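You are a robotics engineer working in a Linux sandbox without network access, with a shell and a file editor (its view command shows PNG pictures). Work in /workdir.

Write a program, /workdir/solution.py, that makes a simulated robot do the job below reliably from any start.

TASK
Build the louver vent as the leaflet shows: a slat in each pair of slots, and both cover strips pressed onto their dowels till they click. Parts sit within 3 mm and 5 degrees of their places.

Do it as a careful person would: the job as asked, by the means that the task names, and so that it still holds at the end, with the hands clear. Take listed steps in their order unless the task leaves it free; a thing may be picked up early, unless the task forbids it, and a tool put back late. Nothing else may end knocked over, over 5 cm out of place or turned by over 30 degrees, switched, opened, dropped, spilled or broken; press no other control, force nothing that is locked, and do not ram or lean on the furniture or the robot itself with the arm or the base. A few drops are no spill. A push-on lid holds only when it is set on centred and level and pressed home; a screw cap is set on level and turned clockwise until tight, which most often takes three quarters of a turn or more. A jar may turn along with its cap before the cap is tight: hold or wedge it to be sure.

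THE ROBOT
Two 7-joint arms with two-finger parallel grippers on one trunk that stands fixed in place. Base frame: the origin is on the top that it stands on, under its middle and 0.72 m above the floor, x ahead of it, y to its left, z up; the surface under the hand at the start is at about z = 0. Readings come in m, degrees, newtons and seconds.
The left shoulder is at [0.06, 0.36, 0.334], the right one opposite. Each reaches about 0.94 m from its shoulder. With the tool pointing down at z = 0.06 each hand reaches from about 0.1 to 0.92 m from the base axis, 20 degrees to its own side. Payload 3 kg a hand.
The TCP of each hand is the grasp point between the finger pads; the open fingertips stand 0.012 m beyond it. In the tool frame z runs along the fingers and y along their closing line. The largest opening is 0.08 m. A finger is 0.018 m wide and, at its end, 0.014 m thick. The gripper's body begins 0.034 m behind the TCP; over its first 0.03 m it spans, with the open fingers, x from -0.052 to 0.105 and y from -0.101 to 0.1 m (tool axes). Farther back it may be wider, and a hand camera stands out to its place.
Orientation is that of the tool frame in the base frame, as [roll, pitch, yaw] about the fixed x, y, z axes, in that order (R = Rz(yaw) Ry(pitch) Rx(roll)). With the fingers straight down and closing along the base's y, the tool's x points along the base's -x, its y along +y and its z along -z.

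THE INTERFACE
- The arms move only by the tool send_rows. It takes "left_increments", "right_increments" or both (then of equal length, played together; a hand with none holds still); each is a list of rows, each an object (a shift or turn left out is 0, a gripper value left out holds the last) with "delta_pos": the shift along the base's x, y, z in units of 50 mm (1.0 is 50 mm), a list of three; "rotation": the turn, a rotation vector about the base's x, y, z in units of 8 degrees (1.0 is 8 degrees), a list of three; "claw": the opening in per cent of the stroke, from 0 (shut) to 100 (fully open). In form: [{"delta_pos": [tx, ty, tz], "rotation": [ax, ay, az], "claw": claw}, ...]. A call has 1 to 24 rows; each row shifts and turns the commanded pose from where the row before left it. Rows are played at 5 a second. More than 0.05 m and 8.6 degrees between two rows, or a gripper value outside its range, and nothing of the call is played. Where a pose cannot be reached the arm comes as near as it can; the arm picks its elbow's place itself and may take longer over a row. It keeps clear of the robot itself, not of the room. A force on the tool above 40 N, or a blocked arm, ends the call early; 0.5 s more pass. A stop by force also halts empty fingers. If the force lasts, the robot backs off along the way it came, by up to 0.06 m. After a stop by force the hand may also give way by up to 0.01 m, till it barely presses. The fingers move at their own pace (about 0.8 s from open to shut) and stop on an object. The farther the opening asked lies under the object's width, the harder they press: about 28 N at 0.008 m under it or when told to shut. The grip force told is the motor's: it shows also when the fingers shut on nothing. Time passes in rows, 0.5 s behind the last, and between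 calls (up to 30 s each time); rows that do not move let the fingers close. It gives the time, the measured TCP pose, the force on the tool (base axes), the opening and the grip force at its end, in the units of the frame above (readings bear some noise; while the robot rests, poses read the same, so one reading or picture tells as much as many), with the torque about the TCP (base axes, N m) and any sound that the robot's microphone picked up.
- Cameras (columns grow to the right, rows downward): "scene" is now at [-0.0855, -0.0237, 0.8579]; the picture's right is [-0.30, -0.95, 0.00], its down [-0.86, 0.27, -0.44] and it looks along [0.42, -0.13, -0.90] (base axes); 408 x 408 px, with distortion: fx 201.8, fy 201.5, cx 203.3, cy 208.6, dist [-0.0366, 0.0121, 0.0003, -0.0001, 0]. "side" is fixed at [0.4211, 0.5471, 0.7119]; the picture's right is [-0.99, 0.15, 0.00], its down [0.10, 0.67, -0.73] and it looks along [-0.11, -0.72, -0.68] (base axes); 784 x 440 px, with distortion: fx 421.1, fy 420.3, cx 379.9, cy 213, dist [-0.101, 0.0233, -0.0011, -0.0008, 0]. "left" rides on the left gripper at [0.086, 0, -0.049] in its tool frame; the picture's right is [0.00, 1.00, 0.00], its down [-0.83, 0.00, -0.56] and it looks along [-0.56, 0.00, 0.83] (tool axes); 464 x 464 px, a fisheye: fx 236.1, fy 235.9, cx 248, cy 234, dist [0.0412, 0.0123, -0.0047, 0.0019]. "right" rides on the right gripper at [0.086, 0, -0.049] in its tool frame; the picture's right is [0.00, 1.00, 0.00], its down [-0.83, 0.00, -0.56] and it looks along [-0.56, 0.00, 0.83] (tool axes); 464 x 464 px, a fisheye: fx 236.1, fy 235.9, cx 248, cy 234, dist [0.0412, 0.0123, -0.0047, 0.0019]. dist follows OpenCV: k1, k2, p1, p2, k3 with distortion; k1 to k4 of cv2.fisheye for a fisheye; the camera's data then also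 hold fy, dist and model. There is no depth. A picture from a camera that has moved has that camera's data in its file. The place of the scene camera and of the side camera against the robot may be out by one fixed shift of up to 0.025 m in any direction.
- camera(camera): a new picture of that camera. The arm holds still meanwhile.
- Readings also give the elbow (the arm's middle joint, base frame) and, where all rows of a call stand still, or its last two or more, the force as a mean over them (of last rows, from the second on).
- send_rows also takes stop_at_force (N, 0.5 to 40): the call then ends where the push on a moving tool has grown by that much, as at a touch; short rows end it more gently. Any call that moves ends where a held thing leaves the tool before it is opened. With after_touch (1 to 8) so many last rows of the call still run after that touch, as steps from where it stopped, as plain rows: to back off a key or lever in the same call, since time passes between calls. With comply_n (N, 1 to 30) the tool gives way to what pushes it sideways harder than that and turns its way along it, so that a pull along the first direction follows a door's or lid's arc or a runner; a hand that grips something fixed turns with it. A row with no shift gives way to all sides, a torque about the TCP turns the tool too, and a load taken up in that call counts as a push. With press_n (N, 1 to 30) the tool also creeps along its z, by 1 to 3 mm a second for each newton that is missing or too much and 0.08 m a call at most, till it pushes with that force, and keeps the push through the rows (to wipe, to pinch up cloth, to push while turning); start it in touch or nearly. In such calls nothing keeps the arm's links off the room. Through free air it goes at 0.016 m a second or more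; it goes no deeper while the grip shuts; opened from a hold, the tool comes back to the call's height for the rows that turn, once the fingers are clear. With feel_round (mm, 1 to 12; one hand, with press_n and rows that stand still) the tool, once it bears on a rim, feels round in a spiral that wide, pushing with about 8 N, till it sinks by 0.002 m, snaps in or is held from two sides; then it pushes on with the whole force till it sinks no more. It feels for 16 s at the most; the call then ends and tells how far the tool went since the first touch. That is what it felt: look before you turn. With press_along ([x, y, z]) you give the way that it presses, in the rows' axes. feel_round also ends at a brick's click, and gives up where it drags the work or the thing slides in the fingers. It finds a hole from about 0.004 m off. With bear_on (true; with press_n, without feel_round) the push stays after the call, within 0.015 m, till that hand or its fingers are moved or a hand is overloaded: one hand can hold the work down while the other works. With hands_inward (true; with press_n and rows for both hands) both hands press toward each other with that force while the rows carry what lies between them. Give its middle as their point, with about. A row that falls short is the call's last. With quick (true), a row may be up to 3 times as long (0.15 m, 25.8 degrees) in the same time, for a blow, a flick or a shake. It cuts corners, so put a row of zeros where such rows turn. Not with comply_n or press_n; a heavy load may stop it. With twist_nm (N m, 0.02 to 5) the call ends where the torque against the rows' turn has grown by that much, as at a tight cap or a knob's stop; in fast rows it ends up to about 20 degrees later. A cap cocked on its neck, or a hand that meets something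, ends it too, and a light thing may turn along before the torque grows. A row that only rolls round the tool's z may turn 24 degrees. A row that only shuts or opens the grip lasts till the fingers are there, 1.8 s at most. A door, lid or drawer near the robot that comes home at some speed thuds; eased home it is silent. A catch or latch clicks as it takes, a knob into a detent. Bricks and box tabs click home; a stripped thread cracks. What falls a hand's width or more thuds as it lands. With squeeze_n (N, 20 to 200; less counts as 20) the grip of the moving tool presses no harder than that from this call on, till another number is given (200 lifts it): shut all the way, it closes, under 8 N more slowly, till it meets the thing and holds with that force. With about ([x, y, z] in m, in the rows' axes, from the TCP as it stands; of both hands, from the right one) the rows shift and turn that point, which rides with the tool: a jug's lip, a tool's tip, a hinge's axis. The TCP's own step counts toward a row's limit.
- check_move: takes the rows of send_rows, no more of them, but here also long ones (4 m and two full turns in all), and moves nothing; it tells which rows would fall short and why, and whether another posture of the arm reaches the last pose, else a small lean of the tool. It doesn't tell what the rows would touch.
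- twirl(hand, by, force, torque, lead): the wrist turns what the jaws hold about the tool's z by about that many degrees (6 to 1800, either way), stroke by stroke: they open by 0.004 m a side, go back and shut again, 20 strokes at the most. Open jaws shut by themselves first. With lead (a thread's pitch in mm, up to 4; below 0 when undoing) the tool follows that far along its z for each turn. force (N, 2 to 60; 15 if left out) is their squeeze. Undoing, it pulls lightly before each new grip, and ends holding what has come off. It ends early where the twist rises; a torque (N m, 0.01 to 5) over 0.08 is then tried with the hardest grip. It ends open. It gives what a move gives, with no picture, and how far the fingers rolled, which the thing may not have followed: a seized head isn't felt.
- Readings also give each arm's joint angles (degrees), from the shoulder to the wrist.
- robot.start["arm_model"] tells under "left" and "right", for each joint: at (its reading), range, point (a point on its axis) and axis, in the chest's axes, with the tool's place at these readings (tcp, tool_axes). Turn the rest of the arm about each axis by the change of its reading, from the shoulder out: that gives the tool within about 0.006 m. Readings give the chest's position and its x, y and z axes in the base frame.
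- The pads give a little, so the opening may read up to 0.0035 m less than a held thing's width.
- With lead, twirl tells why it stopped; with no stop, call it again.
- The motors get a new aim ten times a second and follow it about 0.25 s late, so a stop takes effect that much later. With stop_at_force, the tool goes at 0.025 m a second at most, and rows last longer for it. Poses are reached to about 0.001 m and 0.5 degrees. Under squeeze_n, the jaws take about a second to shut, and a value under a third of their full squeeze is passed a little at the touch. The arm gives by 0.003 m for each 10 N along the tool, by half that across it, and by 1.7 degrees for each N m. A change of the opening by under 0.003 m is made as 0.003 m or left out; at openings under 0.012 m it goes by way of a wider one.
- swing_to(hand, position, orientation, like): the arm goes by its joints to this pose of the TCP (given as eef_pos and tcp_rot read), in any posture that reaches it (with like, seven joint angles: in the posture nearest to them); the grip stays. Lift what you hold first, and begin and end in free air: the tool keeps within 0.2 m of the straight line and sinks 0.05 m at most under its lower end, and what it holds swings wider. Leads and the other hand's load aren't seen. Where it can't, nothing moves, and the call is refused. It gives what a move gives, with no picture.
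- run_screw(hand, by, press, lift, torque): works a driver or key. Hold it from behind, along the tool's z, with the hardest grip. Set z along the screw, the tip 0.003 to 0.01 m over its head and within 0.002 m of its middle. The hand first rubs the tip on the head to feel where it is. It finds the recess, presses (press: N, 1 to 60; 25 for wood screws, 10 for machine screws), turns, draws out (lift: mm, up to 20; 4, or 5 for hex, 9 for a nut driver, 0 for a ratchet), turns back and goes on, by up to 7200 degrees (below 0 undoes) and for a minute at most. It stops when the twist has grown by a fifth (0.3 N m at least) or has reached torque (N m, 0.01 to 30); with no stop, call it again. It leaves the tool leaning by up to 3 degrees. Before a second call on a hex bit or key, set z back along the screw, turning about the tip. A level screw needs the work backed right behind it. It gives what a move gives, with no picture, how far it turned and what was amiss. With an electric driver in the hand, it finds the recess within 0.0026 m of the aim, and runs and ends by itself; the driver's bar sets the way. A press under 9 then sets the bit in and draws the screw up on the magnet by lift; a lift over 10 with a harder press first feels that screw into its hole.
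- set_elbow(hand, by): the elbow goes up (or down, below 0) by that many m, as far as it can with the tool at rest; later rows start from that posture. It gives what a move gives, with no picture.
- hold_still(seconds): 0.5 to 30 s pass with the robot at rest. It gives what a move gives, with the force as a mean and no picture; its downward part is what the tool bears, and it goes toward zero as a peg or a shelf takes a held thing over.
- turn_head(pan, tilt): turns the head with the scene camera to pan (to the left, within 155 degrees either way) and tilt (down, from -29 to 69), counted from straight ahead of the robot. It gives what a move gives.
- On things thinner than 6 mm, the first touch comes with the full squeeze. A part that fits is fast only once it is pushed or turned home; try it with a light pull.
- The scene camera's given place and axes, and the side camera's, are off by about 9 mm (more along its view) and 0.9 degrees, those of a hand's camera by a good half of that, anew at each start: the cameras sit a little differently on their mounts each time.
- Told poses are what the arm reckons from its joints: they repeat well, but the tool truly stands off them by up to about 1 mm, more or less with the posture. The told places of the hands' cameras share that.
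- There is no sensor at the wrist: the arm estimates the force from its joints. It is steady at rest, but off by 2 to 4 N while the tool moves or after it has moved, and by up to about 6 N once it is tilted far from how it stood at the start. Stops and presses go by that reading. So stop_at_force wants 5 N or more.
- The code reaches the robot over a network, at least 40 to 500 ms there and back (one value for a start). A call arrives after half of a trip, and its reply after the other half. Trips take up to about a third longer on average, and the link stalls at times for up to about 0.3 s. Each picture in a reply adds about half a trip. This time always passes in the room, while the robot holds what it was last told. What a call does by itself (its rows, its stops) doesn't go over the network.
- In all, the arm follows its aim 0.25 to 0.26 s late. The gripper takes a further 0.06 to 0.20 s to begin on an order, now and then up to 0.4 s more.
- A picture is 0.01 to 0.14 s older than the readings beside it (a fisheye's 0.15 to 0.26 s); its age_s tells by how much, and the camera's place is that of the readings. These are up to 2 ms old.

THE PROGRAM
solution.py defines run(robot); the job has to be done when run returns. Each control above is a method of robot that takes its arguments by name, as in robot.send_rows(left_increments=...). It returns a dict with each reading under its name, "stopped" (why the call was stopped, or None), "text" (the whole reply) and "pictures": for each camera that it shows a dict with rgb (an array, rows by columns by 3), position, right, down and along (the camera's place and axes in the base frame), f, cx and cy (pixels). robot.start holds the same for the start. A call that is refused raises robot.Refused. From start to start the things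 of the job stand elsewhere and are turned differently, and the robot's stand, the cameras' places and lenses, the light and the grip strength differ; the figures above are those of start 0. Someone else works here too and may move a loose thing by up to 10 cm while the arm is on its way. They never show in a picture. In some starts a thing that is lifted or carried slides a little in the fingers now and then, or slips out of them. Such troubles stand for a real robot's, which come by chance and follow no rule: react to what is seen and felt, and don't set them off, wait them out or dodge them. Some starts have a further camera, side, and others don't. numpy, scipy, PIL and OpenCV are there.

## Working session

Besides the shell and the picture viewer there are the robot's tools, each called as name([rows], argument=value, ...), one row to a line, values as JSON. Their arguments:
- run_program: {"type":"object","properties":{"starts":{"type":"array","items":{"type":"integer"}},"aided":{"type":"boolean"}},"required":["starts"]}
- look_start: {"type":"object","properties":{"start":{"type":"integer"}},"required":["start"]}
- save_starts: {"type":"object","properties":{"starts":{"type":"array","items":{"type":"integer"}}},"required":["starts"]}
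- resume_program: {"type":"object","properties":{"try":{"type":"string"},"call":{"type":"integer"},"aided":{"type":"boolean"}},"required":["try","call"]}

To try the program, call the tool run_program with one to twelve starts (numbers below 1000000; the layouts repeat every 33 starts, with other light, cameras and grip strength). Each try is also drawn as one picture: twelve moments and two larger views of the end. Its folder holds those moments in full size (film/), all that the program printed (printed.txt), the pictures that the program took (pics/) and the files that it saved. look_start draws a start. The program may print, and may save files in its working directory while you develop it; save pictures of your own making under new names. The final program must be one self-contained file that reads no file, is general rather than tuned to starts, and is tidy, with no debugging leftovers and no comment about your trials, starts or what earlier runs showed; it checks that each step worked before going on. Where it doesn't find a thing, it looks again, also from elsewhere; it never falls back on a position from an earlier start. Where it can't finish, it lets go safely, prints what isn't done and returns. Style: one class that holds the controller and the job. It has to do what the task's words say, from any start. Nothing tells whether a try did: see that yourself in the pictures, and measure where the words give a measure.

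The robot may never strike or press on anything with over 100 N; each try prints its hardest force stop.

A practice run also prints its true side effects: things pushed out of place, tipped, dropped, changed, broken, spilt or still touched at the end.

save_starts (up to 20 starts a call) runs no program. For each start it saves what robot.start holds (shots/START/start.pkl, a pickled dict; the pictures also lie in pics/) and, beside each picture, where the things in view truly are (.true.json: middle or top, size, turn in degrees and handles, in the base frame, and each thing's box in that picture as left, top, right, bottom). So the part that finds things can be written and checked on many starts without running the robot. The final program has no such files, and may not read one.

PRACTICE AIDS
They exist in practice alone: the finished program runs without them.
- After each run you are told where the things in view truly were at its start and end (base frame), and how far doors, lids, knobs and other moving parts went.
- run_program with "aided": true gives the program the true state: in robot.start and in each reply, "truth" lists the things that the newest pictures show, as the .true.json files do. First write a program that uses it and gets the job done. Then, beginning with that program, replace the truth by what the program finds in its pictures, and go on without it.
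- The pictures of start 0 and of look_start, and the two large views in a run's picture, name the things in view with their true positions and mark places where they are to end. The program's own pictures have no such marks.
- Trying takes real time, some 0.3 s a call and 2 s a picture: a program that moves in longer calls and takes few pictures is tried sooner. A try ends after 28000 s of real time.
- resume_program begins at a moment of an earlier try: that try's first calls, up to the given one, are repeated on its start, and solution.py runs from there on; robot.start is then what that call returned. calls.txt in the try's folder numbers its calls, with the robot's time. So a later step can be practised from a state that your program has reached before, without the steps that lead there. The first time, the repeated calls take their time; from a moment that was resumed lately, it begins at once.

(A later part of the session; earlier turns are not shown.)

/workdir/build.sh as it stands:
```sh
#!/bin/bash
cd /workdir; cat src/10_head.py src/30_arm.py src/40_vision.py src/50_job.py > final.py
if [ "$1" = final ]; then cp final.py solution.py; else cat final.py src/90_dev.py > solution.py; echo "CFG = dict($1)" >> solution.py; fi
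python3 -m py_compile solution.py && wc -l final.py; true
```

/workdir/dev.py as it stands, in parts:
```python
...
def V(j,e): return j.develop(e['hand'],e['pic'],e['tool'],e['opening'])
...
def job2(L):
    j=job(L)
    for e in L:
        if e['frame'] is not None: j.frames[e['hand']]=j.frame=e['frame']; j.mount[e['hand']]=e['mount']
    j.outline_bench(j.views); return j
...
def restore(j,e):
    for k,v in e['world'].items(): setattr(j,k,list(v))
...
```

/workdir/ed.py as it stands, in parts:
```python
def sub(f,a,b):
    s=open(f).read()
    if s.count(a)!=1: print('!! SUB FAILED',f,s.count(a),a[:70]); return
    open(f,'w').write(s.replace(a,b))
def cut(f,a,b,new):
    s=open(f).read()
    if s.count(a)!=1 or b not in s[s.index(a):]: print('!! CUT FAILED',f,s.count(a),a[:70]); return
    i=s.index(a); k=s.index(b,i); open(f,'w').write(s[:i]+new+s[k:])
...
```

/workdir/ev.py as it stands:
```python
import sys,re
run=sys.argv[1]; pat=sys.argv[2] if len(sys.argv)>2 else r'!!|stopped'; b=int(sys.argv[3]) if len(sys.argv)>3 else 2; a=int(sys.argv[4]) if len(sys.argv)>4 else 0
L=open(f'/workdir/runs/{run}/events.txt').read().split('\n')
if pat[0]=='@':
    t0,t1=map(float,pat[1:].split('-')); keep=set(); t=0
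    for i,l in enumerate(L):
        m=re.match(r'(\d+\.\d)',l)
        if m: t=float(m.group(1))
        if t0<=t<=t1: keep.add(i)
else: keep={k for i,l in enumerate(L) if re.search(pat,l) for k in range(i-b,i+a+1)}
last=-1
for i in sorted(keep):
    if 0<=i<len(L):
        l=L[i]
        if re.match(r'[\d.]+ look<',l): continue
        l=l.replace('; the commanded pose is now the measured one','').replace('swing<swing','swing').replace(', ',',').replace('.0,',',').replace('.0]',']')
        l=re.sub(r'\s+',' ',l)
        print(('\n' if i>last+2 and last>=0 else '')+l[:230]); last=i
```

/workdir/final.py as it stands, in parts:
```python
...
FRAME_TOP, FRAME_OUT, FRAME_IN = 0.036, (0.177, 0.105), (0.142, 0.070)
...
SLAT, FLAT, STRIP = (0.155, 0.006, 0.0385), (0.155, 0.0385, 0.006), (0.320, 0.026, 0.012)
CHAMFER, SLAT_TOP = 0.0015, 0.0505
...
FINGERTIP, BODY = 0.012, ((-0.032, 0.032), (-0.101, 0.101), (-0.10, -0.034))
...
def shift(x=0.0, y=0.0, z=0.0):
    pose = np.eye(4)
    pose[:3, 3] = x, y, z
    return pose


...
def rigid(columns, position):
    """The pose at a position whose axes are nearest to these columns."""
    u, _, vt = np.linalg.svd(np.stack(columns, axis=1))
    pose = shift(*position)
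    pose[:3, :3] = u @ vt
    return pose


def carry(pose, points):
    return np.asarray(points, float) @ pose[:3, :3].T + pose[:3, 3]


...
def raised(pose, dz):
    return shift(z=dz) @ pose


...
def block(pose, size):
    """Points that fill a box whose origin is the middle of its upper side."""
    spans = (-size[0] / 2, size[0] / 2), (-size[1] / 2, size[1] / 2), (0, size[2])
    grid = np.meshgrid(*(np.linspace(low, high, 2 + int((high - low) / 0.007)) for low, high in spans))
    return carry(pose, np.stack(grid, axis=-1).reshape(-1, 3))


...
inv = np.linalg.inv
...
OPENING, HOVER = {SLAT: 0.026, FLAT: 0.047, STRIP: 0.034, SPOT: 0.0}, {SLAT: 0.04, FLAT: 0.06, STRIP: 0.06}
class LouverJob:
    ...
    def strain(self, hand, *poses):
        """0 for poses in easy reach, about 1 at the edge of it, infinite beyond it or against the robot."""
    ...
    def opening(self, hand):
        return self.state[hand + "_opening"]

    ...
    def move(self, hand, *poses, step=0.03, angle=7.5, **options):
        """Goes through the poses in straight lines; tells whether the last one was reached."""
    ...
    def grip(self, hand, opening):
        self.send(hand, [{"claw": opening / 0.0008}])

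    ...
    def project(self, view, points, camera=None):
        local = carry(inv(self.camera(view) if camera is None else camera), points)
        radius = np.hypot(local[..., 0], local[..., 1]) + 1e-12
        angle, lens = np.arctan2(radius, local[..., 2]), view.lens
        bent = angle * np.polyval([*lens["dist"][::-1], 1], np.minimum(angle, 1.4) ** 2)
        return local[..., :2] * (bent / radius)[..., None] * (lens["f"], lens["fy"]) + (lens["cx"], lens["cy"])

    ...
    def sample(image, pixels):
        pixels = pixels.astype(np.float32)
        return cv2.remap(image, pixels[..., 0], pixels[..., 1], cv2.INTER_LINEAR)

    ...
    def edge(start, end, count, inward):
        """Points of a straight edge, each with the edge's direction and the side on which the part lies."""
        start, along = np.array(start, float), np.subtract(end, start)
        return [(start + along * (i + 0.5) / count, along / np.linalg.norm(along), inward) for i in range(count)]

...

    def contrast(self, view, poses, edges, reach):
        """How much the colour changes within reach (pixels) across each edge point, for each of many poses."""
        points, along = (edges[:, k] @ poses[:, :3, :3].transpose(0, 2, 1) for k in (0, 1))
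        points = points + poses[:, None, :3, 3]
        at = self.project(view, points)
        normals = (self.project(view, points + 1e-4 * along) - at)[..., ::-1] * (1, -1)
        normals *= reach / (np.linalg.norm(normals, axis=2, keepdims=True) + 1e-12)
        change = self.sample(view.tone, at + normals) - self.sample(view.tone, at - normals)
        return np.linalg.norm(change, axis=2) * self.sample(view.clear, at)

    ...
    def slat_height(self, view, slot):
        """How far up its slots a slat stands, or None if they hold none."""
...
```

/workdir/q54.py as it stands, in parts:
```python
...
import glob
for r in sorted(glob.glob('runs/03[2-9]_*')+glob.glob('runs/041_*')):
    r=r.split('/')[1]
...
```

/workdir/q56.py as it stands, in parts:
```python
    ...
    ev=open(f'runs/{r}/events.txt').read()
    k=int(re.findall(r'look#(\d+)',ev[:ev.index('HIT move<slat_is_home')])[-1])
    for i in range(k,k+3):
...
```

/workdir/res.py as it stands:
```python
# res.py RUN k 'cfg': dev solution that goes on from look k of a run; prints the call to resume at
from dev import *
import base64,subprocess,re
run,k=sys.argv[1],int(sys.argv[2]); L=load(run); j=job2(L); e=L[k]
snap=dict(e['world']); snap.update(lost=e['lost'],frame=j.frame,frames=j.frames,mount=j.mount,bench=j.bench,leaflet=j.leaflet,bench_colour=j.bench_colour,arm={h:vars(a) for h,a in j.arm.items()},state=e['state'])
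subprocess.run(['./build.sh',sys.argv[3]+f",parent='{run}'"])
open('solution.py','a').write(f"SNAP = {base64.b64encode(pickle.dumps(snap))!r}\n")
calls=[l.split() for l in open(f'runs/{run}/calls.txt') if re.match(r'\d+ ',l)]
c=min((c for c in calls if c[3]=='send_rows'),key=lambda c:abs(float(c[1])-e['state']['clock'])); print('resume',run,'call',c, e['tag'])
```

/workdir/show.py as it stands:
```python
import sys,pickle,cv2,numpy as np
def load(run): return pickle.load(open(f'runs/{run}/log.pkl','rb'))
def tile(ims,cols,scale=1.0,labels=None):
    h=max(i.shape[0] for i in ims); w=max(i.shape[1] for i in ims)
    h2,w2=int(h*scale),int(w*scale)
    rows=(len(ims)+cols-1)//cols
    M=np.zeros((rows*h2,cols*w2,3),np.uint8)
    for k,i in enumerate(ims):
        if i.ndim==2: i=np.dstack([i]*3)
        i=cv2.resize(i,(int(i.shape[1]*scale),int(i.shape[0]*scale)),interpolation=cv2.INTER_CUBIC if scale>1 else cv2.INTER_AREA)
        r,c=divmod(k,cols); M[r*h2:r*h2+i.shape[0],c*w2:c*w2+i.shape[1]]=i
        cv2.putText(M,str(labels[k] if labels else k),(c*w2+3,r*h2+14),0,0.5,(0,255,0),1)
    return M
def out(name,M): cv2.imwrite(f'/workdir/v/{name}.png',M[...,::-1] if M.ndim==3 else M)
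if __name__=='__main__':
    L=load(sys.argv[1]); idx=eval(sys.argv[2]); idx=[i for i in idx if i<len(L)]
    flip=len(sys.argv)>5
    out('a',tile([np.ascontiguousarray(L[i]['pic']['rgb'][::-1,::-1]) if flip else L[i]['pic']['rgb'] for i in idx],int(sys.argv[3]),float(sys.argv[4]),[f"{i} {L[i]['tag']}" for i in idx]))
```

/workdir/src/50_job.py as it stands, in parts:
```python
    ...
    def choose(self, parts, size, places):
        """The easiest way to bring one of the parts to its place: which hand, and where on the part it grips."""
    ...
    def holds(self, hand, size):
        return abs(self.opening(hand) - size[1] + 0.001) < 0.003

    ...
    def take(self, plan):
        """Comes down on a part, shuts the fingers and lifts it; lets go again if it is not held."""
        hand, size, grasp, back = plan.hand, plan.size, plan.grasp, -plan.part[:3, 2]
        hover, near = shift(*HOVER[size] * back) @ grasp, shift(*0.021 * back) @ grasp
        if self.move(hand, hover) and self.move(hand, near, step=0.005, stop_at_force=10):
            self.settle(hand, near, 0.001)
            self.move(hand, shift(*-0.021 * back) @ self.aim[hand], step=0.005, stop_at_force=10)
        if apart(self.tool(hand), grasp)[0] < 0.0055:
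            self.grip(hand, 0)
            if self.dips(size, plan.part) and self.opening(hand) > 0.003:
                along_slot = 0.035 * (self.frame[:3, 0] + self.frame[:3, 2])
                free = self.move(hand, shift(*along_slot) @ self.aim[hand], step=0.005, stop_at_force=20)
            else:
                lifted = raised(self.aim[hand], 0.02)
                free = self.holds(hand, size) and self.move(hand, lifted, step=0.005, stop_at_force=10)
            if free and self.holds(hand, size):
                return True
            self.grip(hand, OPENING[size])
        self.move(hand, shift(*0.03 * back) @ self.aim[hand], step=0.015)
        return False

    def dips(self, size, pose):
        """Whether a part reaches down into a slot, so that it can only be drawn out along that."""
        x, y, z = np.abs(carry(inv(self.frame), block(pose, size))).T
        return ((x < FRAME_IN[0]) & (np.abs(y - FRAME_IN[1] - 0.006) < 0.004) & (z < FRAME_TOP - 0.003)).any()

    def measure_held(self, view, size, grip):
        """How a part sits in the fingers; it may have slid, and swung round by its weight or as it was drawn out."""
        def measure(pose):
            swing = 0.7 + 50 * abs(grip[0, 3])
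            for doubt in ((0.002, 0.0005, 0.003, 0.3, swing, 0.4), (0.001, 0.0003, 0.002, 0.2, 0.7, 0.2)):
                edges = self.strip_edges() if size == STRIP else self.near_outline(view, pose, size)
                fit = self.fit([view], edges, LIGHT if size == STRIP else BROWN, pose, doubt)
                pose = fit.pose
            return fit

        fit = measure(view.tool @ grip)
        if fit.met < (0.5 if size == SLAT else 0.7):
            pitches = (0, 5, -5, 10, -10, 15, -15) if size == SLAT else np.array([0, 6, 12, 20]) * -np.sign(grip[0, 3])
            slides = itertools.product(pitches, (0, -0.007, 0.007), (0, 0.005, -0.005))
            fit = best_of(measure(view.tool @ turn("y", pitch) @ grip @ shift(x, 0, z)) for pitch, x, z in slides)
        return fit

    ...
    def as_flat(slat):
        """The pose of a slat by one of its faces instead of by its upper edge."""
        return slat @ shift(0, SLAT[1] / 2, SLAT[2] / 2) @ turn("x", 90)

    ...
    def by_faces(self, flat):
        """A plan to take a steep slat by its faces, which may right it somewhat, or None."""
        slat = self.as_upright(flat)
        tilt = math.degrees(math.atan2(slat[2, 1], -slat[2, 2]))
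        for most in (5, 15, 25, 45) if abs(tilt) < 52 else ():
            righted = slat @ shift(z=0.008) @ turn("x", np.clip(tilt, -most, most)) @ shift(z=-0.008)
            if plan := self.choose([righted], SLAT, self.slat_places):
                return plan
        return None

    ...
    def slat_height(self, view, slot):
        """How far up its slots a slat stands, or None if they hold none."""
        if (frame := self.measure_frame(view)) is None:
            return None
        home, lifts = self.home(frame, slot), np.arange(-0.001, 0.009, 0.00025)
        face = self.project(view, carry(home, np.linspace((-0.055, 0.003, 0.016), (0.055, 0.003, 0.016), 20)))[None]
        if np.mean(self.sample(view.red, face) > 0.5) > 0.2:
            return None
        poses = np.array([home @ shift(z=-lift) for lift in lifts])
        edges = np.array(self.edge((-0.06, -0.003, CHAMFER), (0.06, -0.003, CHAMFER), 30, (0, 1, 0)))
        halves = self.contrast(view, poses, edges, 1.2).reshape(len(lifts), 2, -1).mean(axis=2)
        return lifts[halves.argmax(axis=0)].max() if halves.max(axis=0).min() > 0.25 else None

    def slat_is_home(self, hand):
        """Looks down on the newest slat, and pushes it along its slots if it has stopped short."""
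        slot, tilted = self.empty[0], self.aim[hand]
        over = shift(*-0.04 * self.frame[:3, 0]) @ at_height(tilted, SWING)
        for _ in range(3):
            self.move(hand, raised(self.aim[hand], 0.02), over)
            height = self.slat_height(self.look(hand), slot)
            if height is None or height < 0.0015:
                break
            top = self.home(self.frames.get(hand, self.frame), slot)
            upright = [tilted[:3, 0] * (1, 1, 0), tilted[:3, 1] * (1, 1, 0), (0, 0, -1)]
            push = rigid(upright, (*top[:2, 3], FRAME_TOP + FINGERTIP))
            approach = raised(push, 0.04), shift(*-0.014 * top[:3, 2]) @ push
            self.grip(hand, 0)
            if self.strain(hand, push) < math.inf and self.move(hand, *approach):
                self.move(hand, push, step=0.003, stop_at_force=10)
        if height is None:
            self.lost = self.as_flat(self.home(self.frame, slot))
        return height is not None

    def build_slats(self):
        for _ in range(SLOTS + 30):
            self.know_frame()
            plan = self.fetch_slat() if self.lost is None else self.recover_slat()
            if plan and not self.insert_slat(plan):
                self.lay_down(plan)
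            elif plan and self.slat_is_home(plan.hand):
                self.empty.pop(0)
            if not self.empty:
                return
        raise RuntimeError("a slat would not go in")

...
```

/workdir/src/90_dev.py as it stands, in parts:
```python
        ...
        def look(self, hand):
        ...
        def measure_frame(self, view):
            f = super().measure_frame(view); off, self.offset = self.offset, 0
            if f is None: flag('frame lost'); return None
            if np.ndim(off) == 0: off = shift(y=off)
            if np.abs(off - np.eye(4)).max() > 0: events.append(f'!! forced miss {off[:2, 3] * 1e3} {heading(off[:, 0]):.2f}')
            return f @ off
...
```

View /workdir/v/a.png

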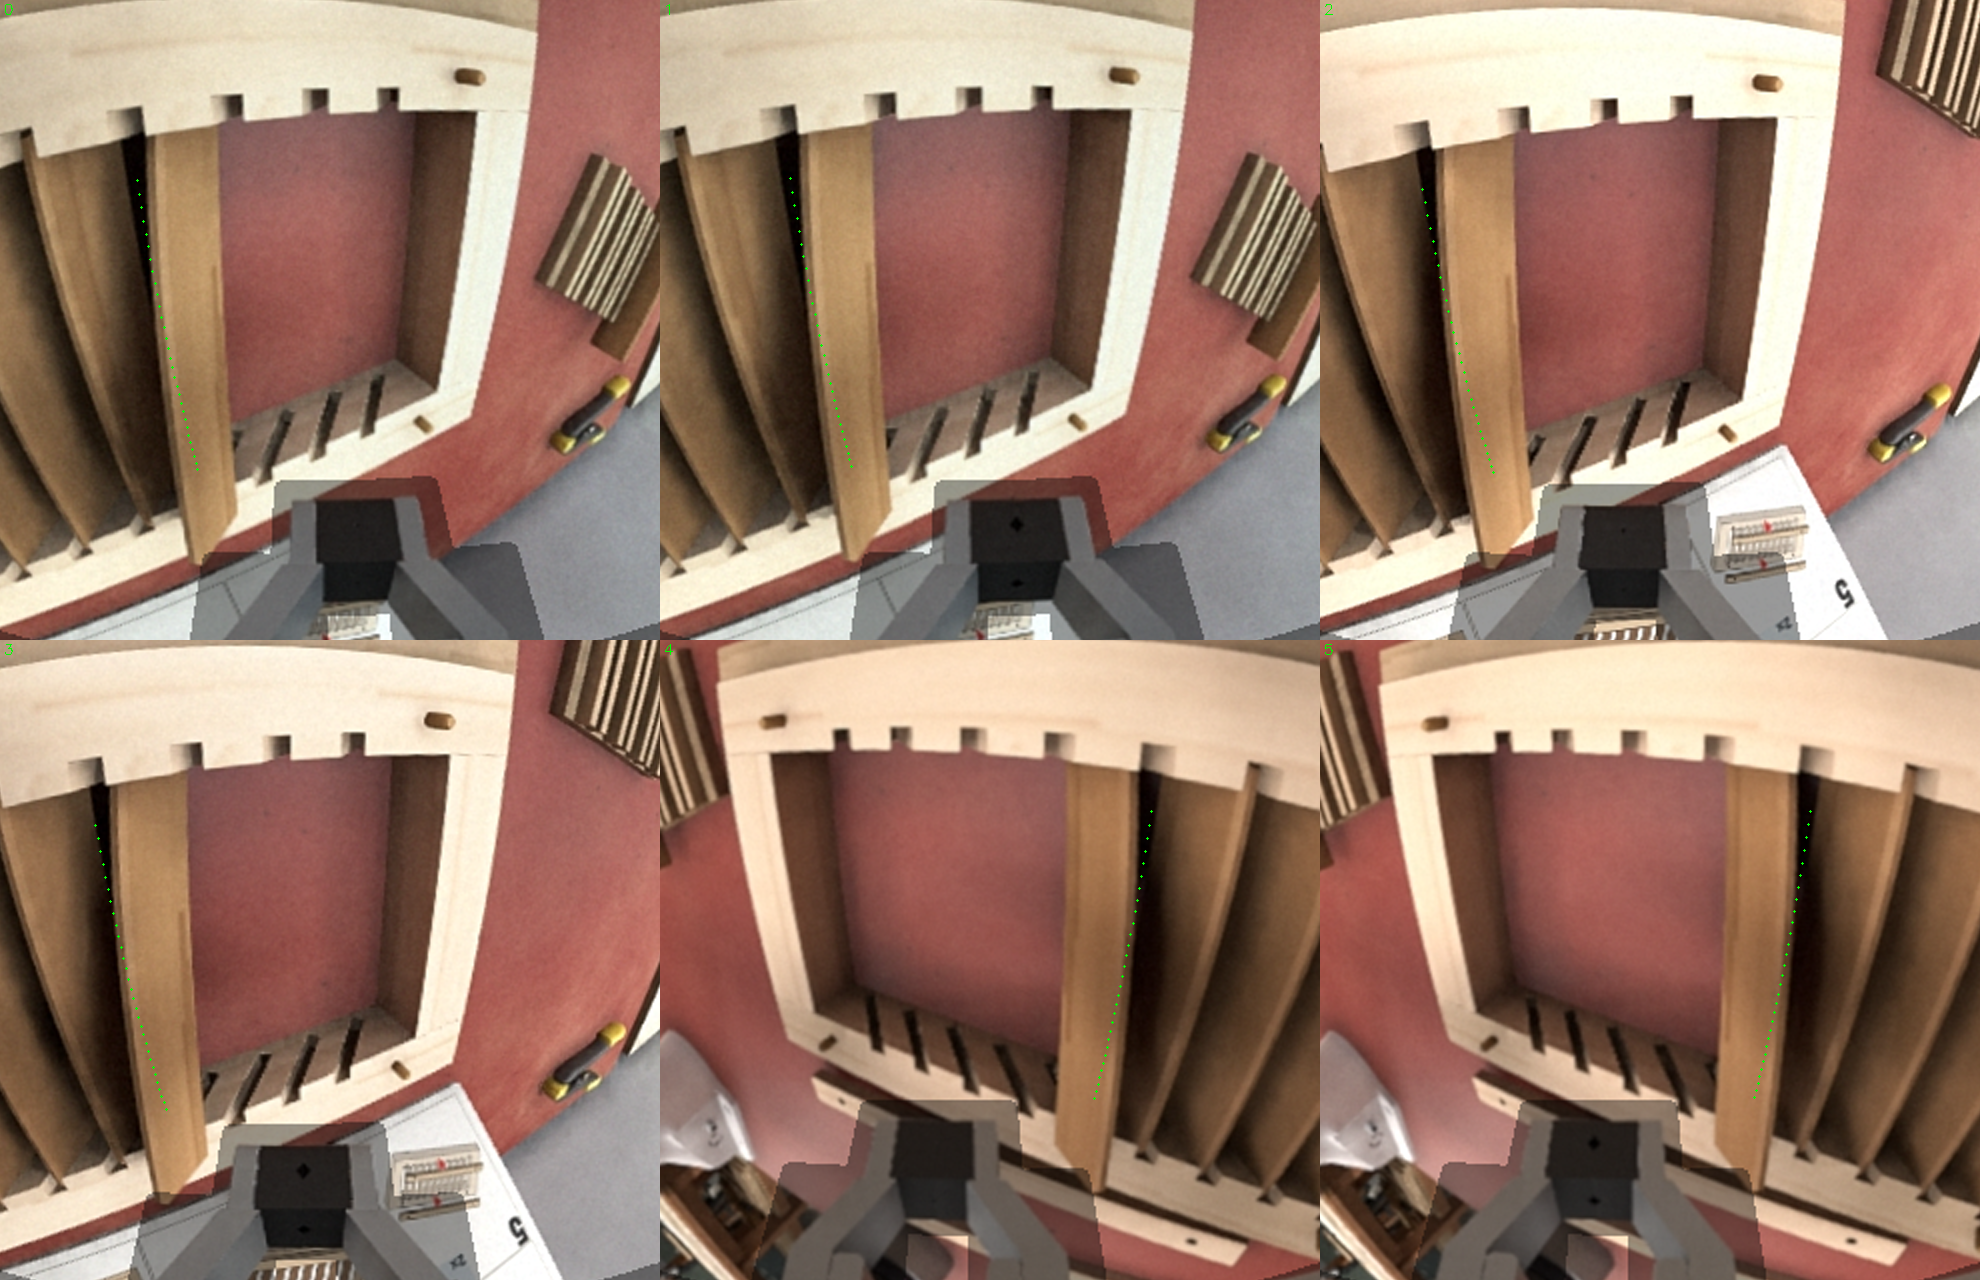

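```bash
cd /workdir; cat > q57.py <<'E'
from dev import *
import glob,pickle
rows=[]
for r in sorted(glob.glob('runs/039_*')+glob.glob('runs/041_*')+glob.glob('runs/044_*')):
    r=r.split('/')[1]; L=load(r); j=job2(L)
    for k,e in enumerate(L):
        if e['tag']!='slat_is_home': continue
        restore(j,e); j.frames[e['hand']]=e['frame']; j.mount[e['hand']]=e['mount']; v=V(j,e); slot=j.empty[0]
        keep=dict(j.frames); frame=j.measure_frame(v); j.frames=keep
        if frame is None: print(r,k,'no frame'); continue
        home,lifts=j.home(frame,slot),np.arange(-0.001,0.009,0.00025)
        face=j.project(v,carry(home,np.linspace((-0.055,0.003,0.016),(0.055,0.003,0.016),20)))[None]
        red=np.mean(j.sample(v.red,face)>0.5)
        poses=np.array([home@shift(z=-l) for l in lifts])
        edges=np.array(j.edge((-0.066,-0.003,CHAMFER),(0.066,-0.003,CHAMFER),36,(0,1,0)))
        c=j.contrast(v,poses,edges,1.2).reshape(len(lifts),4,-1).mean(axis=2)
        rows.append((r,k,slot,j.slat_height(v,slot),red,lifts[c.argmax(axis=0)]*1e3,c.max(axis=0),L[k+1]['tag'] if k+1<len(L) else ''))
pickle.dump(rows,open('home.pkl','wb'))
good=[x for x in rows if x[3] is not None and x[3]<0.0015]
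A=np.array([x[5] for x in good]); C=np.array([x[6] for x in good])
print(len(rows),len(good),'lift min/max',A.min(0),A.max(0),'spread',np.percentile(np.ptp(A,axis=1),[50,90,99,100]),'contrast',np.percentile(C.min(1),[0,1,5,50]))
for x in rows:
    if x[3] is None or x[3]>=0.0015 or np.ptp(x[5])>1.6 or x[6].min()<0.25: print(x[0],x[1],x[2],None if x[3] is None else round(x[3]*1e3,1),round(x[4],2),x[5],x[6],x[7])
E
python3 q57.py
```

```text
325 281 lift min/max [-0.75 -0.5  -0.5  -0.5 ] [0.75 1.   1.25 1.  ] spread [0.5  0.75 1.   1.25] contrast [0.48 0.48 0.53 0.77]
039_start102 14 0 None 0.25 [0.5  2.5  2.   4.75] [0.05 0.04 0.03 0.02] look_round
039_start108 20 2 3.8 0.0 [4.5  3.5  2.5  1.25] [0.88 1.19 1.47 1.49] slat_is_home
041_start103 32 6 None 0.6 [8.75 8.5  8.   5.75] [0.04 0.03 0.02 0.02] look_round
041_start103 124 6 None 0.25 [8.25 8.   1.25 4.5 ] [0.05 0.03 0.02 0.02] look_round
041_start105 29 5 None 0.8 [8.75 6.   8.75 4.  ] [0.06 0.04 0.03 0.03] look_round
041_start107 38 8 3.5 0.0 [1.5 2.5 3.5 4. ] [0.86 1.02 0.89 0.53] slat_is_home
044_start100 14 0 None 0.4 [3.25 7.5  5.   2.5 ] [0.04 0.05 0.03 0.02] look_round
044_start100 27 1 None 0.75 [ 1.25 -1.    1.75  3.75] [0.11 0.07 0.03 0.03] look_round
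044_start100 45 5 None 0.0 [-1.    7.75  8.75 -0.25] [0.26 0.42 0.06 0.03] look_round
044_start100 64 6 None 0.0 [ 3.25  8.75  6.75 -0.25] [0.04 0.3  0.52 1.2 ] look_round
044_start100 90 7 None 0.0 [0.5  8.75 8.75 3.75] [0.25 0.37 0.05 0.03] look_round
044_start102 26 4 None 0.0 [-1.    7.5   8.75 -1.  ] [0.33 0.38 0.06 0.03] look_round
044_start102 41 5 None 0.85 [ 3.25  0.75  8.25 -1.  ] [0.09 0.07 0.03 0.03] look_round
044_start102 53 7 None 0.75 [7.   8.75 6.   4.25] [0.05 0.04 0.04 0.03] look_round
044_start102 59 7 None 0.0 [ 3.75 -0.5   0.5   0.5 ] [0.03 0.04 0.36 0.74] look_round
044_start103 17 1 None 0.05 [1.   8.75 1.75 8.25] [0.19 0.37 0.02 0.02] look_round
044_start103 39 4 None 0.25 [-1.    8.75  0.25  0.5 ] [0.22 0.2  0.02 0.02] look_round
044_start103 74 6 None 0.9 [3.   2.5  8.75 8.75] [0.04 0.03 0.03 0.02] look_round
044_start105 27 1 None 0.15 [3.75 3.25 7.75 4.25] [0.05 0.05 0.04 0.03] look_round
044_start105 39 3 None 0.1 [4.   8.75 8.25 1.75] [0.05 0.06 0.48 1.05] look_round
044_start105 57 4 None 0.25 [-1.    8.75  3.25  7.25] [0.28 0.22 0.04 0.03] look_round
044_start105 93 5 8.8 0.0 [8.75 8.25 0.25 2.5 ] [0.24 0.72 0.85 1.59] slat_is_home
044_start105 94 5 7.8 0.0 [8.75 7.5  0.5  2.75] [0.24 0.73 0.91 1.52] slat_is_home
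044_start105 95 5 8.8 0.0 [8.75 8.75 0.5  2.5 ] [0.21 0.65 0.88 1.47] fetch
044_start107 14 0 None 0.5 [-1.   -1.    0.75  8.75] [0.08 0.03 0.05 0.09] look_round
044_start107 37 3 None 0.0 [-1.    8.75  8.75  6.  ] [0.25 0.46 0.08 0.03] look_round
044_start107 69 5 None 0.1 [-1.    8.75  2.    4.  ] [0.19 0.25 0.02 0.02] look_round
044_start108 14 0 None 0.0 [-1.    6.    8.75  0.  ] [0.34 0.4  0.04 0.03] look_round
044_start108 65 1 None 0.9 [8.75 8.25 4.25 4.25] [0.05 0.04 0.03 0.03] look_round
044_start108 88 5 8.8 0.0 [ 8.75  8.75  3.5  -0.5 ] [0.07 0.7  0.94 1.39] slat_is_home
044_start108 89 5 8.8 0.0 [8.75 8.75 2.75 0.25] [0.06 0.64 0.88 1.4 ] slat_is_home
044_start108 90 5 8.8 0.0 [8.75 8.75 3.75 0.  ] [0.07 0.74 0.84 1.34] fetch
044_start109 14 0 None 0.0 [1.5  2.5  3.   3.25] [0.05 0.04 0.02 0.02] look_round
044_start109 53 2 None 0.0 [6.5  4.5  4.25 2.25] [0.04 0.03 0.02 0.02] look_round
044_start109 65 4 8.8 0.0 [2.25 3.75 8.75 8.75] [0.99 0.99 0.74 0.16] slat_is_home
044_start109 66 4 8.8 0.0 [2.5  3.25 8.75 8.75] [0.99 0.99 0.74 0.16] slat_is_home
044_start109 67 4 8.2 0.0 [2.25 3.75 8.25 8.75] [0.98 0.9  0.71 0.16] fetch
044_start109 70 5 None 0.9 [ 3.    1.25 -0.75  7.75] [0.09 0.08 0.03 0.03] look_round
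044_start109 92 7 None 0.5 [6.   6.   5.5  7.75] [0.04 0.03 0.02 0.01] look_round
044_start109 106 8 None 0.0 [ 8.75  8.25  3.25 -1.  ] [0.05 0.34 0.46 1.05] look_round
044_start111 23 3 None 0.0 [-0.25  4.25  8.75  8.75] [1.05 0.75 0.25 0.04] look_round
044_start111 65 6 None 0.45 [1.   8.   1.25 5.75] [0.06 0.05 0.04 0.04] look_round
044_start111 83 7 None 0.75 [1.75 8.75 8.   7.  ] [0.05 0.04 0.02 0.02] look_round
044_start111 97 8 None 0.9 [ 8.5 -1.  -1.   5. ] [0.04 0.03 0.03 0.02] look_round
```

```bash
cd /workdir; cat > e70.py <<'E'
from ed import *
sub(J,'''        edges = np.array(self.edge((-0.06, -0.003, CHAMFER), (0.06, -0.003, CHAMFER), 30, (0, 1, 0)))
        halves = self.contrast(view, poses, edges, 1.2).reshape(len(lifts), 2, -1).mean(axis=2)
        return lifts[halves.argmax(axis=0)].max() if halves.max(axis=0).min() > 0.25 else None
''','''        edges = np.array(self.edge((-0.066, -0.003, CHAMFER), (0.066, -0.003, CHAMFER), 36, (0, 1, 0)))
        quarters = self.contrast(view, poses, edges, 1.2).reshape(len(lifts), 4, -1).mean(axis=2)
        return lifts[quarters.argmax(axis=0)].max() if quarters.max(axis=0).min() > 0.3 else None
''')
sub(J,'''        """How far up its slots a slat stands, or None if they hold none."""''','''        """How far up its slots a slat stands, or None if its upper edge is not seen all along them."""''')
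cut(J,'''        for _ in range(3):
            self.move(hand, raised(self.aim[hand], 0.02), over)''','''    def build_slats(self):''','''        for pushes in range(4):
            self.move(hand, raised(self.aim[hand], 0.02), over)
            height = self.slat_height(self.look(hand), slot)
            if height is not None and height < 0.0019:
                return True
            if height is None or pushes == 3:
                break
            top = self.home(self.frames.get(hand, self.frame), slot)
            upright = [tilted[:3, 0] * (1, 1, 0), tilted[:3, 1] * (1, 1, 0), (0, 0, -1)]
            push = rigid(upright, (*top[:2, 3], FRAME_TOP + FINGERTIP))
            self.grip(hand, 0)
            if self.strain(hand, push) < math.inf and self.move(hand, raised(push, 0.04)):
                self.move(hand, shift(*-0.014 * top[:3, 2]) @ push, push, step=0.003, stop_at_force=10)
        self.lost = self.as_flat(self.home(self.frame, slot))
        return False

''')
E
cat ed.py; python3 e70.py; python3 lint.py; grep -n "def slat_is_home" -A24 src/50_job.py; for a in "044_start108 @112-130" "044_start109 @115-133" "044_start109 @718-730" "044_start105 @562-580"; do echo == $a; python3 ev.py $a | cut -c1-190 | grep -v "settle\|look"; done
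```

```text
def sub(f,a,b):
    s=open(f).read()
    if s.count(a)!=1: print('!! SUB FAILED',f,s.count(a),a[:70]); return
    open(f,'w').write(s.replace(a,b))
def cut(f,a,b,new):
    s=open(f).read()
    if s.count(a)!=1 or b not in s[s.index(a):]: print('!! CUT FAILED',f,s.count(a),a[:70]); return
    i=s.index(a); k=s.index(b,i); open(f,'w').write(s[:i]+new+s[k:])
H,A,V,J,D=['/workdir/src/'+n+'.py' for n in ('10_head','30_arm','40_vision','50_job','90_dev')]
unknown attrs set() unused methods {'run', '__init__'}
unused top [] long 0
627:    def slat_is_home(self, hand):
628-        """Looks down on the newest slat, and pushes it along its slots if it has stopped short."""
629-        slot, tilted = self.empty[0], self.aim[hand]
630-        over = shift(*-0.04 * self.frame[:3, 0]) @ at_height(tilted, SWING)
631-        for pushes in range(4):
632-            self.move(hand, raised(self.aim[hand], 0.02), over)
633-            height = self.slat_height(self.look(hand), slot)
634-            if height is not None and height < 0.0019:
635-                return True
636-            if height is None or pushes == 3:
637-                break
638-            top = self.home(self.frames.get(hand, self.frame), slot)
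639-            upright = [tilted[:3, 0] * (1, 1, 0), tilted[:3, 1] * (1, 1, 0), (0, 0, -1)]
640-            push = rigid(upright, (*top[:2, 3], FRAME_TOP + FINGERTIP))
641-            self.grip(hand, 0)
642-            if self.strain(hand, push) < math.inf and self.move(hand, raised(push, 0.04)):
643-                self.move(hand, shift(*-0.014 * top[:3, 2]) @ push, push, step=0.003, stop_at_force=10)
644-        self.lost = self.as_flat(self.home(self.frame, slot))
645-        return False
646-
647-    def build_slats(self):
648-        for _ in range(SLOTS + 30):
649-            self.know_frame()
650-            plan = self.fetch_slat() if self.lost is None else self.recover_slat()
651-            if plan and not self.insert_slat(plan):
== 044_start108 @112-130
114.0 grip<fetch<fetch_or_drag r [504.2,-350.5,159.6] [-180,-19.9,179.9] F=[-1,-0.1,0.2] o=0.0265 q=[11,9,-10,133,2,58,0] 
115.2 move<withdraw<travel r [444.5,-350.4,160.2] [180,-19.7,179.9] F=[1.6,-0.3,0.5] o=0.0265 q=[11,0,-10,145,0,55,1] 
117.3 swing<travel<fetch r [412.3,-289.3,124.8] [147.6,-1.7,-178] F=[-0.8,0.6,-0.5] o=0.0265 q=[12,-2,-10,158,55,40,-47] 
118.4 move<travel<fetch r [413,-288.4,88.4] [147.6,-1.8,-177.9] F=[-1.1,0.4,-0.9] o=0.0265 q=[13,5,-9,156,63,38,-55] 
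119.2 move<take<fetch r [413,-288.4,88.7] [147.7,-1.8,-178] F=[-1.3,0.5,-0.8] o=0.0265 q=[13,5,-9,156,63,38,-55] 
120.6 move<take<fetch r [407,-278.8,73.2] [147.7,-1.8,-178] F=[-0.6,-0.5,0] o=0.0265 q=[14,8,-8,156,68,36,-59] 
127.0 move<take<fetch r [402.6,-271.6,61.2] [147.4,-2.1,-178.1] F=[-1.2,0,-0.3] o=0.0265 q=[14,10,-6,156,72,36,-61] ["stopped in row 5 (right hand): the force on the tool changed by as much 
128.0 move<take<fetch r [411.1,-286.2,85.5] [147.3,-2.1,-178.1] F=[-2.2,0.3,-1.1] o=0.0265 q=[13,6,-9,156,64,38,-56] 
!! take x
== 044_start109 @115-133
117.0 grip<fetch<fetch_or_drag r [455.2,-349.3,159.6] [-180,-20.2,-179.8] F=[-0.6,0.5,0.6] o=0.026 q=[2,2,-1,142,1,56,1] 
118.4 move<withdraw<travel r [395.5,-349,159.9] [-180,-20,-179.8] F=[-1,0.8,1.3] o=0.026 q=[2,-7,0,154,1,54,1] 
120.6 swing<travel<fetch r [372.2,-292.8,125.1] [141.7,-1.9,177.3] F=[-0.1,1.1,0.5] o=0.026 q=[3,-7,-3,165,64,43,-54] 
121.8 move<travel<fetch r [372.2,-292.6,88.6] [141.7,-1.9,177.4] F=[-1.1,1.1,0.6] o=0.026 q=[4,2,-3,163,72,41,-62] 
122.6 move<take<fetch r [371.7,-292.6,88.2] [141.8,-2,177.4] F=[-0.7,1.6,0.2] o=0.026 q=[4,2,-3,163,72,41,-62] 
123.9 move<take<fetch r [369.4,-280.6,74] [141.8,-2,177.4] F=[0.5,0.4,-0.7] o=0.026 q=[5,5,-2,162,77,40,-66] 
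130.4 move<take<fetch r [367.8,-270.8,62.8] [141.7,-1.8,177] F=[-1.6,0.5,1.3] o=0.0258 q=[6,7,0,161,82,39,-69] ["stopped in row 5 (right hand): the force on the tool changed by as much as wa
131.5 move<take<fetch r [370.8,-289.6,85.8] [141.7,-1.9,177.4] F=[-1,0.4,-2] o=0.026 q=[4,2,-3,163,73,41,-63] 
!! take x
== 044_start109 @718-730
719.0 grip<fetch<fetch_or_drag l [454.4,-208.9,160.2] [179.9,-19.9,-179.9] F=[0.5,-0.9,-2.7] o=0.0262 q=[51,44,0,77,16,72,45] 
720.4 move<withdraw<travel l [394.3,-209.8,160.4] [179.9,-19.8,-179.8] F=[0.7,-1.9,-1.1] o=0.0262 q=[54,37,2,90,17,66,47] 
722.0 swing<travel<fetch l [389.3,-153.1,124.5] [151.2,4.2,176.6] F=[-0.3,-1.1,-2.1] o=0.0262 q=[62,38,0,92,-18,74,69] 
723.2 move<travel<fetch l [389.7,-153.4,90.8] [151.2,4.3,176.7] F=[0.5,0.3,-1.8] o=0.0262 q=[62,42,0,92,-19,71,70] 
723.9 move<take<fetch l [389.5,-153.3,90.8] [151.2,4.2,176.6] F=[0.5,0.5,-1.9] o=0.0262 q=[62,42,0,92,-19,71,70] 
725.3 move<take<fetch l [390.9,-144.2,73.9] [151.2,4.3,176.6] F=[0.4,-0.6,-1.5] o=0.0262 q=[62,42,0,94,-19,68,70] 
727.8 move<take<fetch l [391,-143.6,71.4] [151.3,4.2,176.6] F=[-0.2,-0.7,0] o=0.0262 q=[62,42,0,94,-19,68,70] ["stopped in row 4 (left hand): the force on the tool changed by as much as was 
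728.7 move<take<fetch l [388.2,-157.5,97.6] [151.2,4.2,176.6] F=[0.2,0.1,-1] o=0.0262 q=[62,42,0,91,-19,72,70] 
!! take x
== 044_start105 @562-580
562.2 swing<travel<fetch l [414,-78,125.2] [154.3,0.3,-173.7] F=[1.9,-2.5,-0.5] o=0.0259 q=[54,31,1,105,-14,68,69] 
563.4 move<travel<fetch l [413.9,-78.2,88] [154.2,0.2,-173.7] F=[1.1,0.5,-0.2] o=0.0259 q=[54,35,1,105,-14,64,70] 
564.2 move<take<fetch l [413.8,-78.1,88.1] [154.3,0.2,-173.7] F=[1.1,0.6,-0.4] o=0.0259 q=[54,35,1,105,-14,64,70] 
565.6 move<take<fetch l [407.3,-71.5,71.2] [154.3,0.3,-173.7] F=[1.2,-1.5,-1.3] o=0.0259 q=[54,35,0,107,-14,62,71] 
571.9 move<take<fetch l [401.4,-63.1,53.4] [154.2,0.2,-173.7] F=[1.6,-0.9,-0.8] o=0.0259 q=[54,36,0,109,-15,59,71] 
573.1 grip<take<fetch l [401.1,-62.1,56.2] [153.4,0.4,-174.1] F=[2.1,1,5.3] o=0.0086 q=[54,36,0,108,-15,60,71] 
575.5 move<take<fetch l [408.5,-79.8,74.4] [152,0.9,-173.5] F=[0.4,-0.5,-2.1] o=0.0072 q=[55,37,0,103,-15,66,72] ["stopped in row 9 (left hand): the force on the tool changed by as much as w
576.5 grip<take<fetch l [408.2,-80.4,74.1] [153,0.8,-173.5] F=[-0.8,-0.7,-2.3] o=0.0262 q=[55,36,0,104,-15,64,71] 
577.5 move<take<fetch l [416.7,-91.5,101.1] [153,0.8,-173.5] F=[0.4,-2.5,-3] o=0.0262 q=[55,36,1,100,-14,68,70] 
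!! take x
```

```bash
cd /workdir; cat > e71.py <<'E'
from ed import *
cut(J,'''            if self.dips(size, plan.part) and self.opening(hand) > 0.003:''','''            self.grip(hand, OPENING[size])
        self.move(hand, shift(*0.03 * back)''','''            if self.opening(hand) > 0.003 and self.draw_out(plan) and self.holds(hand, size):
                return True
''')
cut(J,'''    def dips(self, size, pose):''','''    def measure_held''','''    def draw_out(self, plan):
        """Lifts a gripped part; one in a slot is drawn along that, and toward its higher end to free the lower."""
        x, y, z = np.abs(carry(inv(self.frame), block(plan.grasp @ plan.grip, plan.size))).T
        ways, force = [(0, 0, 0.02)], 10
        if ((x < FRAME_IN[0]) & (np.abs(y - FRAME_IN[1] - 0.006) < 0.004) & (z < FRAME_TOP - 0.003)).any():
            slot, length = self.frame[:3, 0] + self.frame[:3, 2], plan.part[:3, 0]
            ways, force = [0.011 * slot, 0.035 * slot + np.clip(0.4 * length[2], -0.03, 0.03) * length], 20
        path = [shift(*way) @ self.aim[plan.hand] for way in ways]
        return self.move(plan.hand, *path, step=0.005, stop_at_force=force)

''')
sub(J,'''        """A plan to take a steep slat by its faces, which may right it somewhat, or None."""''','''        """A plan to take a steep slat by its faces, with a shallow grip that may right it somewhat, or None."""''')
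sub(J,'''            if plan := self.choose([righted], SLAT, self.slat_places):
                return plan''','''            if plan := self.choose([righted @ shift(z=-0.004)], SLAT, self.slat_places):
                plan.grip = plan.grip @ shift(z=0.004)
                return plan''')
E
python3 e71.py; python3 lint.py; grep -n "dips" src/*.py; grep -n "def take" -A28 src/50_job.py; python3 res.py 044_start105 58 'limit=150'
```

```text
unknown attrs set() unused methods {'run', '__init__'}
unused top [] long 0
206:    def take(self, plan):
207-        """Comes down on a part, shuts the fingers and lifts it; lets go again if it is not held."""
208-        hand, size, grasp, back = plan.hand, plan.size, plan.grasp, -plan.part[:3, 2]
209-        hover, near = shift(*HOVER[size] * back) @ grasp, shift(*0.021 * back) @ grasp
210-        if self.move(hand, hover) and self.move(hand, near, step=0.005, stop_at_force=10):
211-            self.settle(hand, near, 0.001)
212-            self.move(hand, shift(*-0.021 * back) @ self.aim[hand], step=0.005, stop_at_force=10)
213-        if apart(self.tool(hand), grasp)[0] < 0.0055:
214-            self.grip(hand, 0)
215-            if self.opening(hand) > 0.003 and self.draw_out(plan) and self.holds(hand, size):
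216-                return True
217-            self.grip(hand, OPENING[size])
218-        self.move(hand, shift(*0.03 * back) @ self.aim[hand], step=0.015)
219-        return False
220-
221-    def draw_out(self, plan):
222-        """Lifts a gripped part; one in a slot is drawn along that, and toward its higher end to free the lower."""
223-        x, y, z = np.abs(carry(inv(self.frame), block(plan.grasp @ plan.grip, plan.size))).T
224-        ways, force = [(0, 0, 0.02)], 10
225-        if ((x < FRAME_IN[0]) & (np.abs(y - FRAME_IN[1] - 0.006) < 0.004) & (z < FRAME_TOP - 0.003)).any():
226-            slot, length = self.frame[:3, 0] + self.frame[:3, 2], plan.part[:3, 0]
227-            ways, force = [0.011 * slot, 0.035 * slot + np.clip(0.4 * length[2], -0.03, 0.03) * length], 20
228-        path = [shift(*way) @ self.aim[plan.hand] for way in ways]
229-        return self.move(plan.hand, *path, step=0.005, stop_at_force=force)
230-
231-    def measure_held(self, view, size, grip):
232-        """How a part sits in the fingers; it may have slid, and swung round by its weight or as it was drawn out."""
233-        def measure(pose):
234-            swing = 0.7 + 50 * abs(grip[0, 3])
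1469 final.py
resume 044_start105 call ['416', '538.0', 's', 'send_rows'] look_round
```

```bash
cd /workdir; cat > e72.py <<'E'
from ed import *
sub(J,'''        ways, force = [(0, 0, 0.02)], 10
        if ((x''','''        if ((x''')
sub(J,'''* length], 20
        path =''','''* length], 20
        elif self.holds(plan.hand, plan.size):
            ways, force = [(0, 0, 0.02)], 10
        else:
            return False
        path =''')
E
python3 e72.py; python3 lint.py; python3 res.py 044_start108 15 'limit=130'; python3 res.py 044_start109 71 'limit=130'; python3 res.py 044_start105 58 'limit=130'
```

```text
unknown attrs set() unused methods {'__init__', 'run'}
unused top [] long 0
1472 final.py
resume 044_start108 call ['75', '93.2', 's', 'send_rows'] look_round
1472 final.py
resume 044_start109 call ['532', '697.9', 's', 'send_rows'] look_round
1472 final.py
resume 044_start105 call ['416', '538.0', 's', 'send_rows'] look_round
```

resume_program(try="044_start105", call=416)

```text
start 105: the program ran to its end; ended at 682 s after 92 calls; force stops 0; side effects: none; picture: runs/045_start105/film.png
truly, at the start (base frame, m): louver slat middle [0.512, 0.385, 0.031], turned -117.0 degrees; louver slat middle [0.494, 0.349, 0.031], turned -117.0 degrees; louver slat middle [0.476, 0.314, 0.031], turned -117.0 degrees; louver slat middle [0.458, 0.278, 0.031], turned -117.0 degrees; louver slat middle [0.477, -0.334, 0.031], turned -116.0 degrees; louver slat middle [0.459, -0.37, 0.031], turned -116.0 degrees; louver slat middle [0.441, -0.406, 0.031], turned -116.0 degrees; louver slat middle [0.424, -0.442, 0.031], turned -116.0 degrees; louver slat middle [0.406, -0.478, 0.031], turned -116.0 degrees; cover strip middle [0.15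, 0.097, 0.006], turned 76.0 degrees; cover strip middle [0.242, -0.147, 0.006], turned -93.0 degrees; louver frame middle [0.445, -0.03, 0.023], turned -90.0 degrees; slat stand middle [0.441, -0.406, 0.012], turned -26.0 degrees; slat stand middle [0.485, 0.332, 0.012], turned -27.0 degrees; folding rule middle [0.73, -0.5, 0.017], turned -80.0 degrees; leaflet middle [0.723, -0.118, 0.133], turned -91.0 degrees
truly, at the end (base frame, m): louver slat middle [0.512, 0.385, 0.031], turned -117.0 degrees; louver slat middle [0.358, -0.03, 0.039], turned 1.0 degrees; louver slat middle [0.476, 0.314, 0.031], turned -117.0 degrees; louver slat middle [0.446, -0.086, 0.02], turned -90.0 degrees; louver slat middle [0.446, -0.142, 0.02], turned -90.0 degrees; louver slat middle [0.446, -0.114, 0.02], turned -90.0 degrees; louver slat middle [0.446, -0.058, 0.02], turned -90.0 degrees; louver slat middle [0.424, -0.442, 0.031], turned -116.0 degrees; louver slat middle [0.406, -0.478, 0.031], turned -116.0 degrees; cover strip middle [0.15, 0.097, 0.006], turned 76.0 degrees; cover strip middle [0.242, -0.147, 0.006], turned -93.0 degrees
Not finished, time.
5 slats and 2 cover strips are not in place.
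empty [4, 5, 6, 7, 8] covers 0 forced 0 589s take x; 637s hand_over x
```

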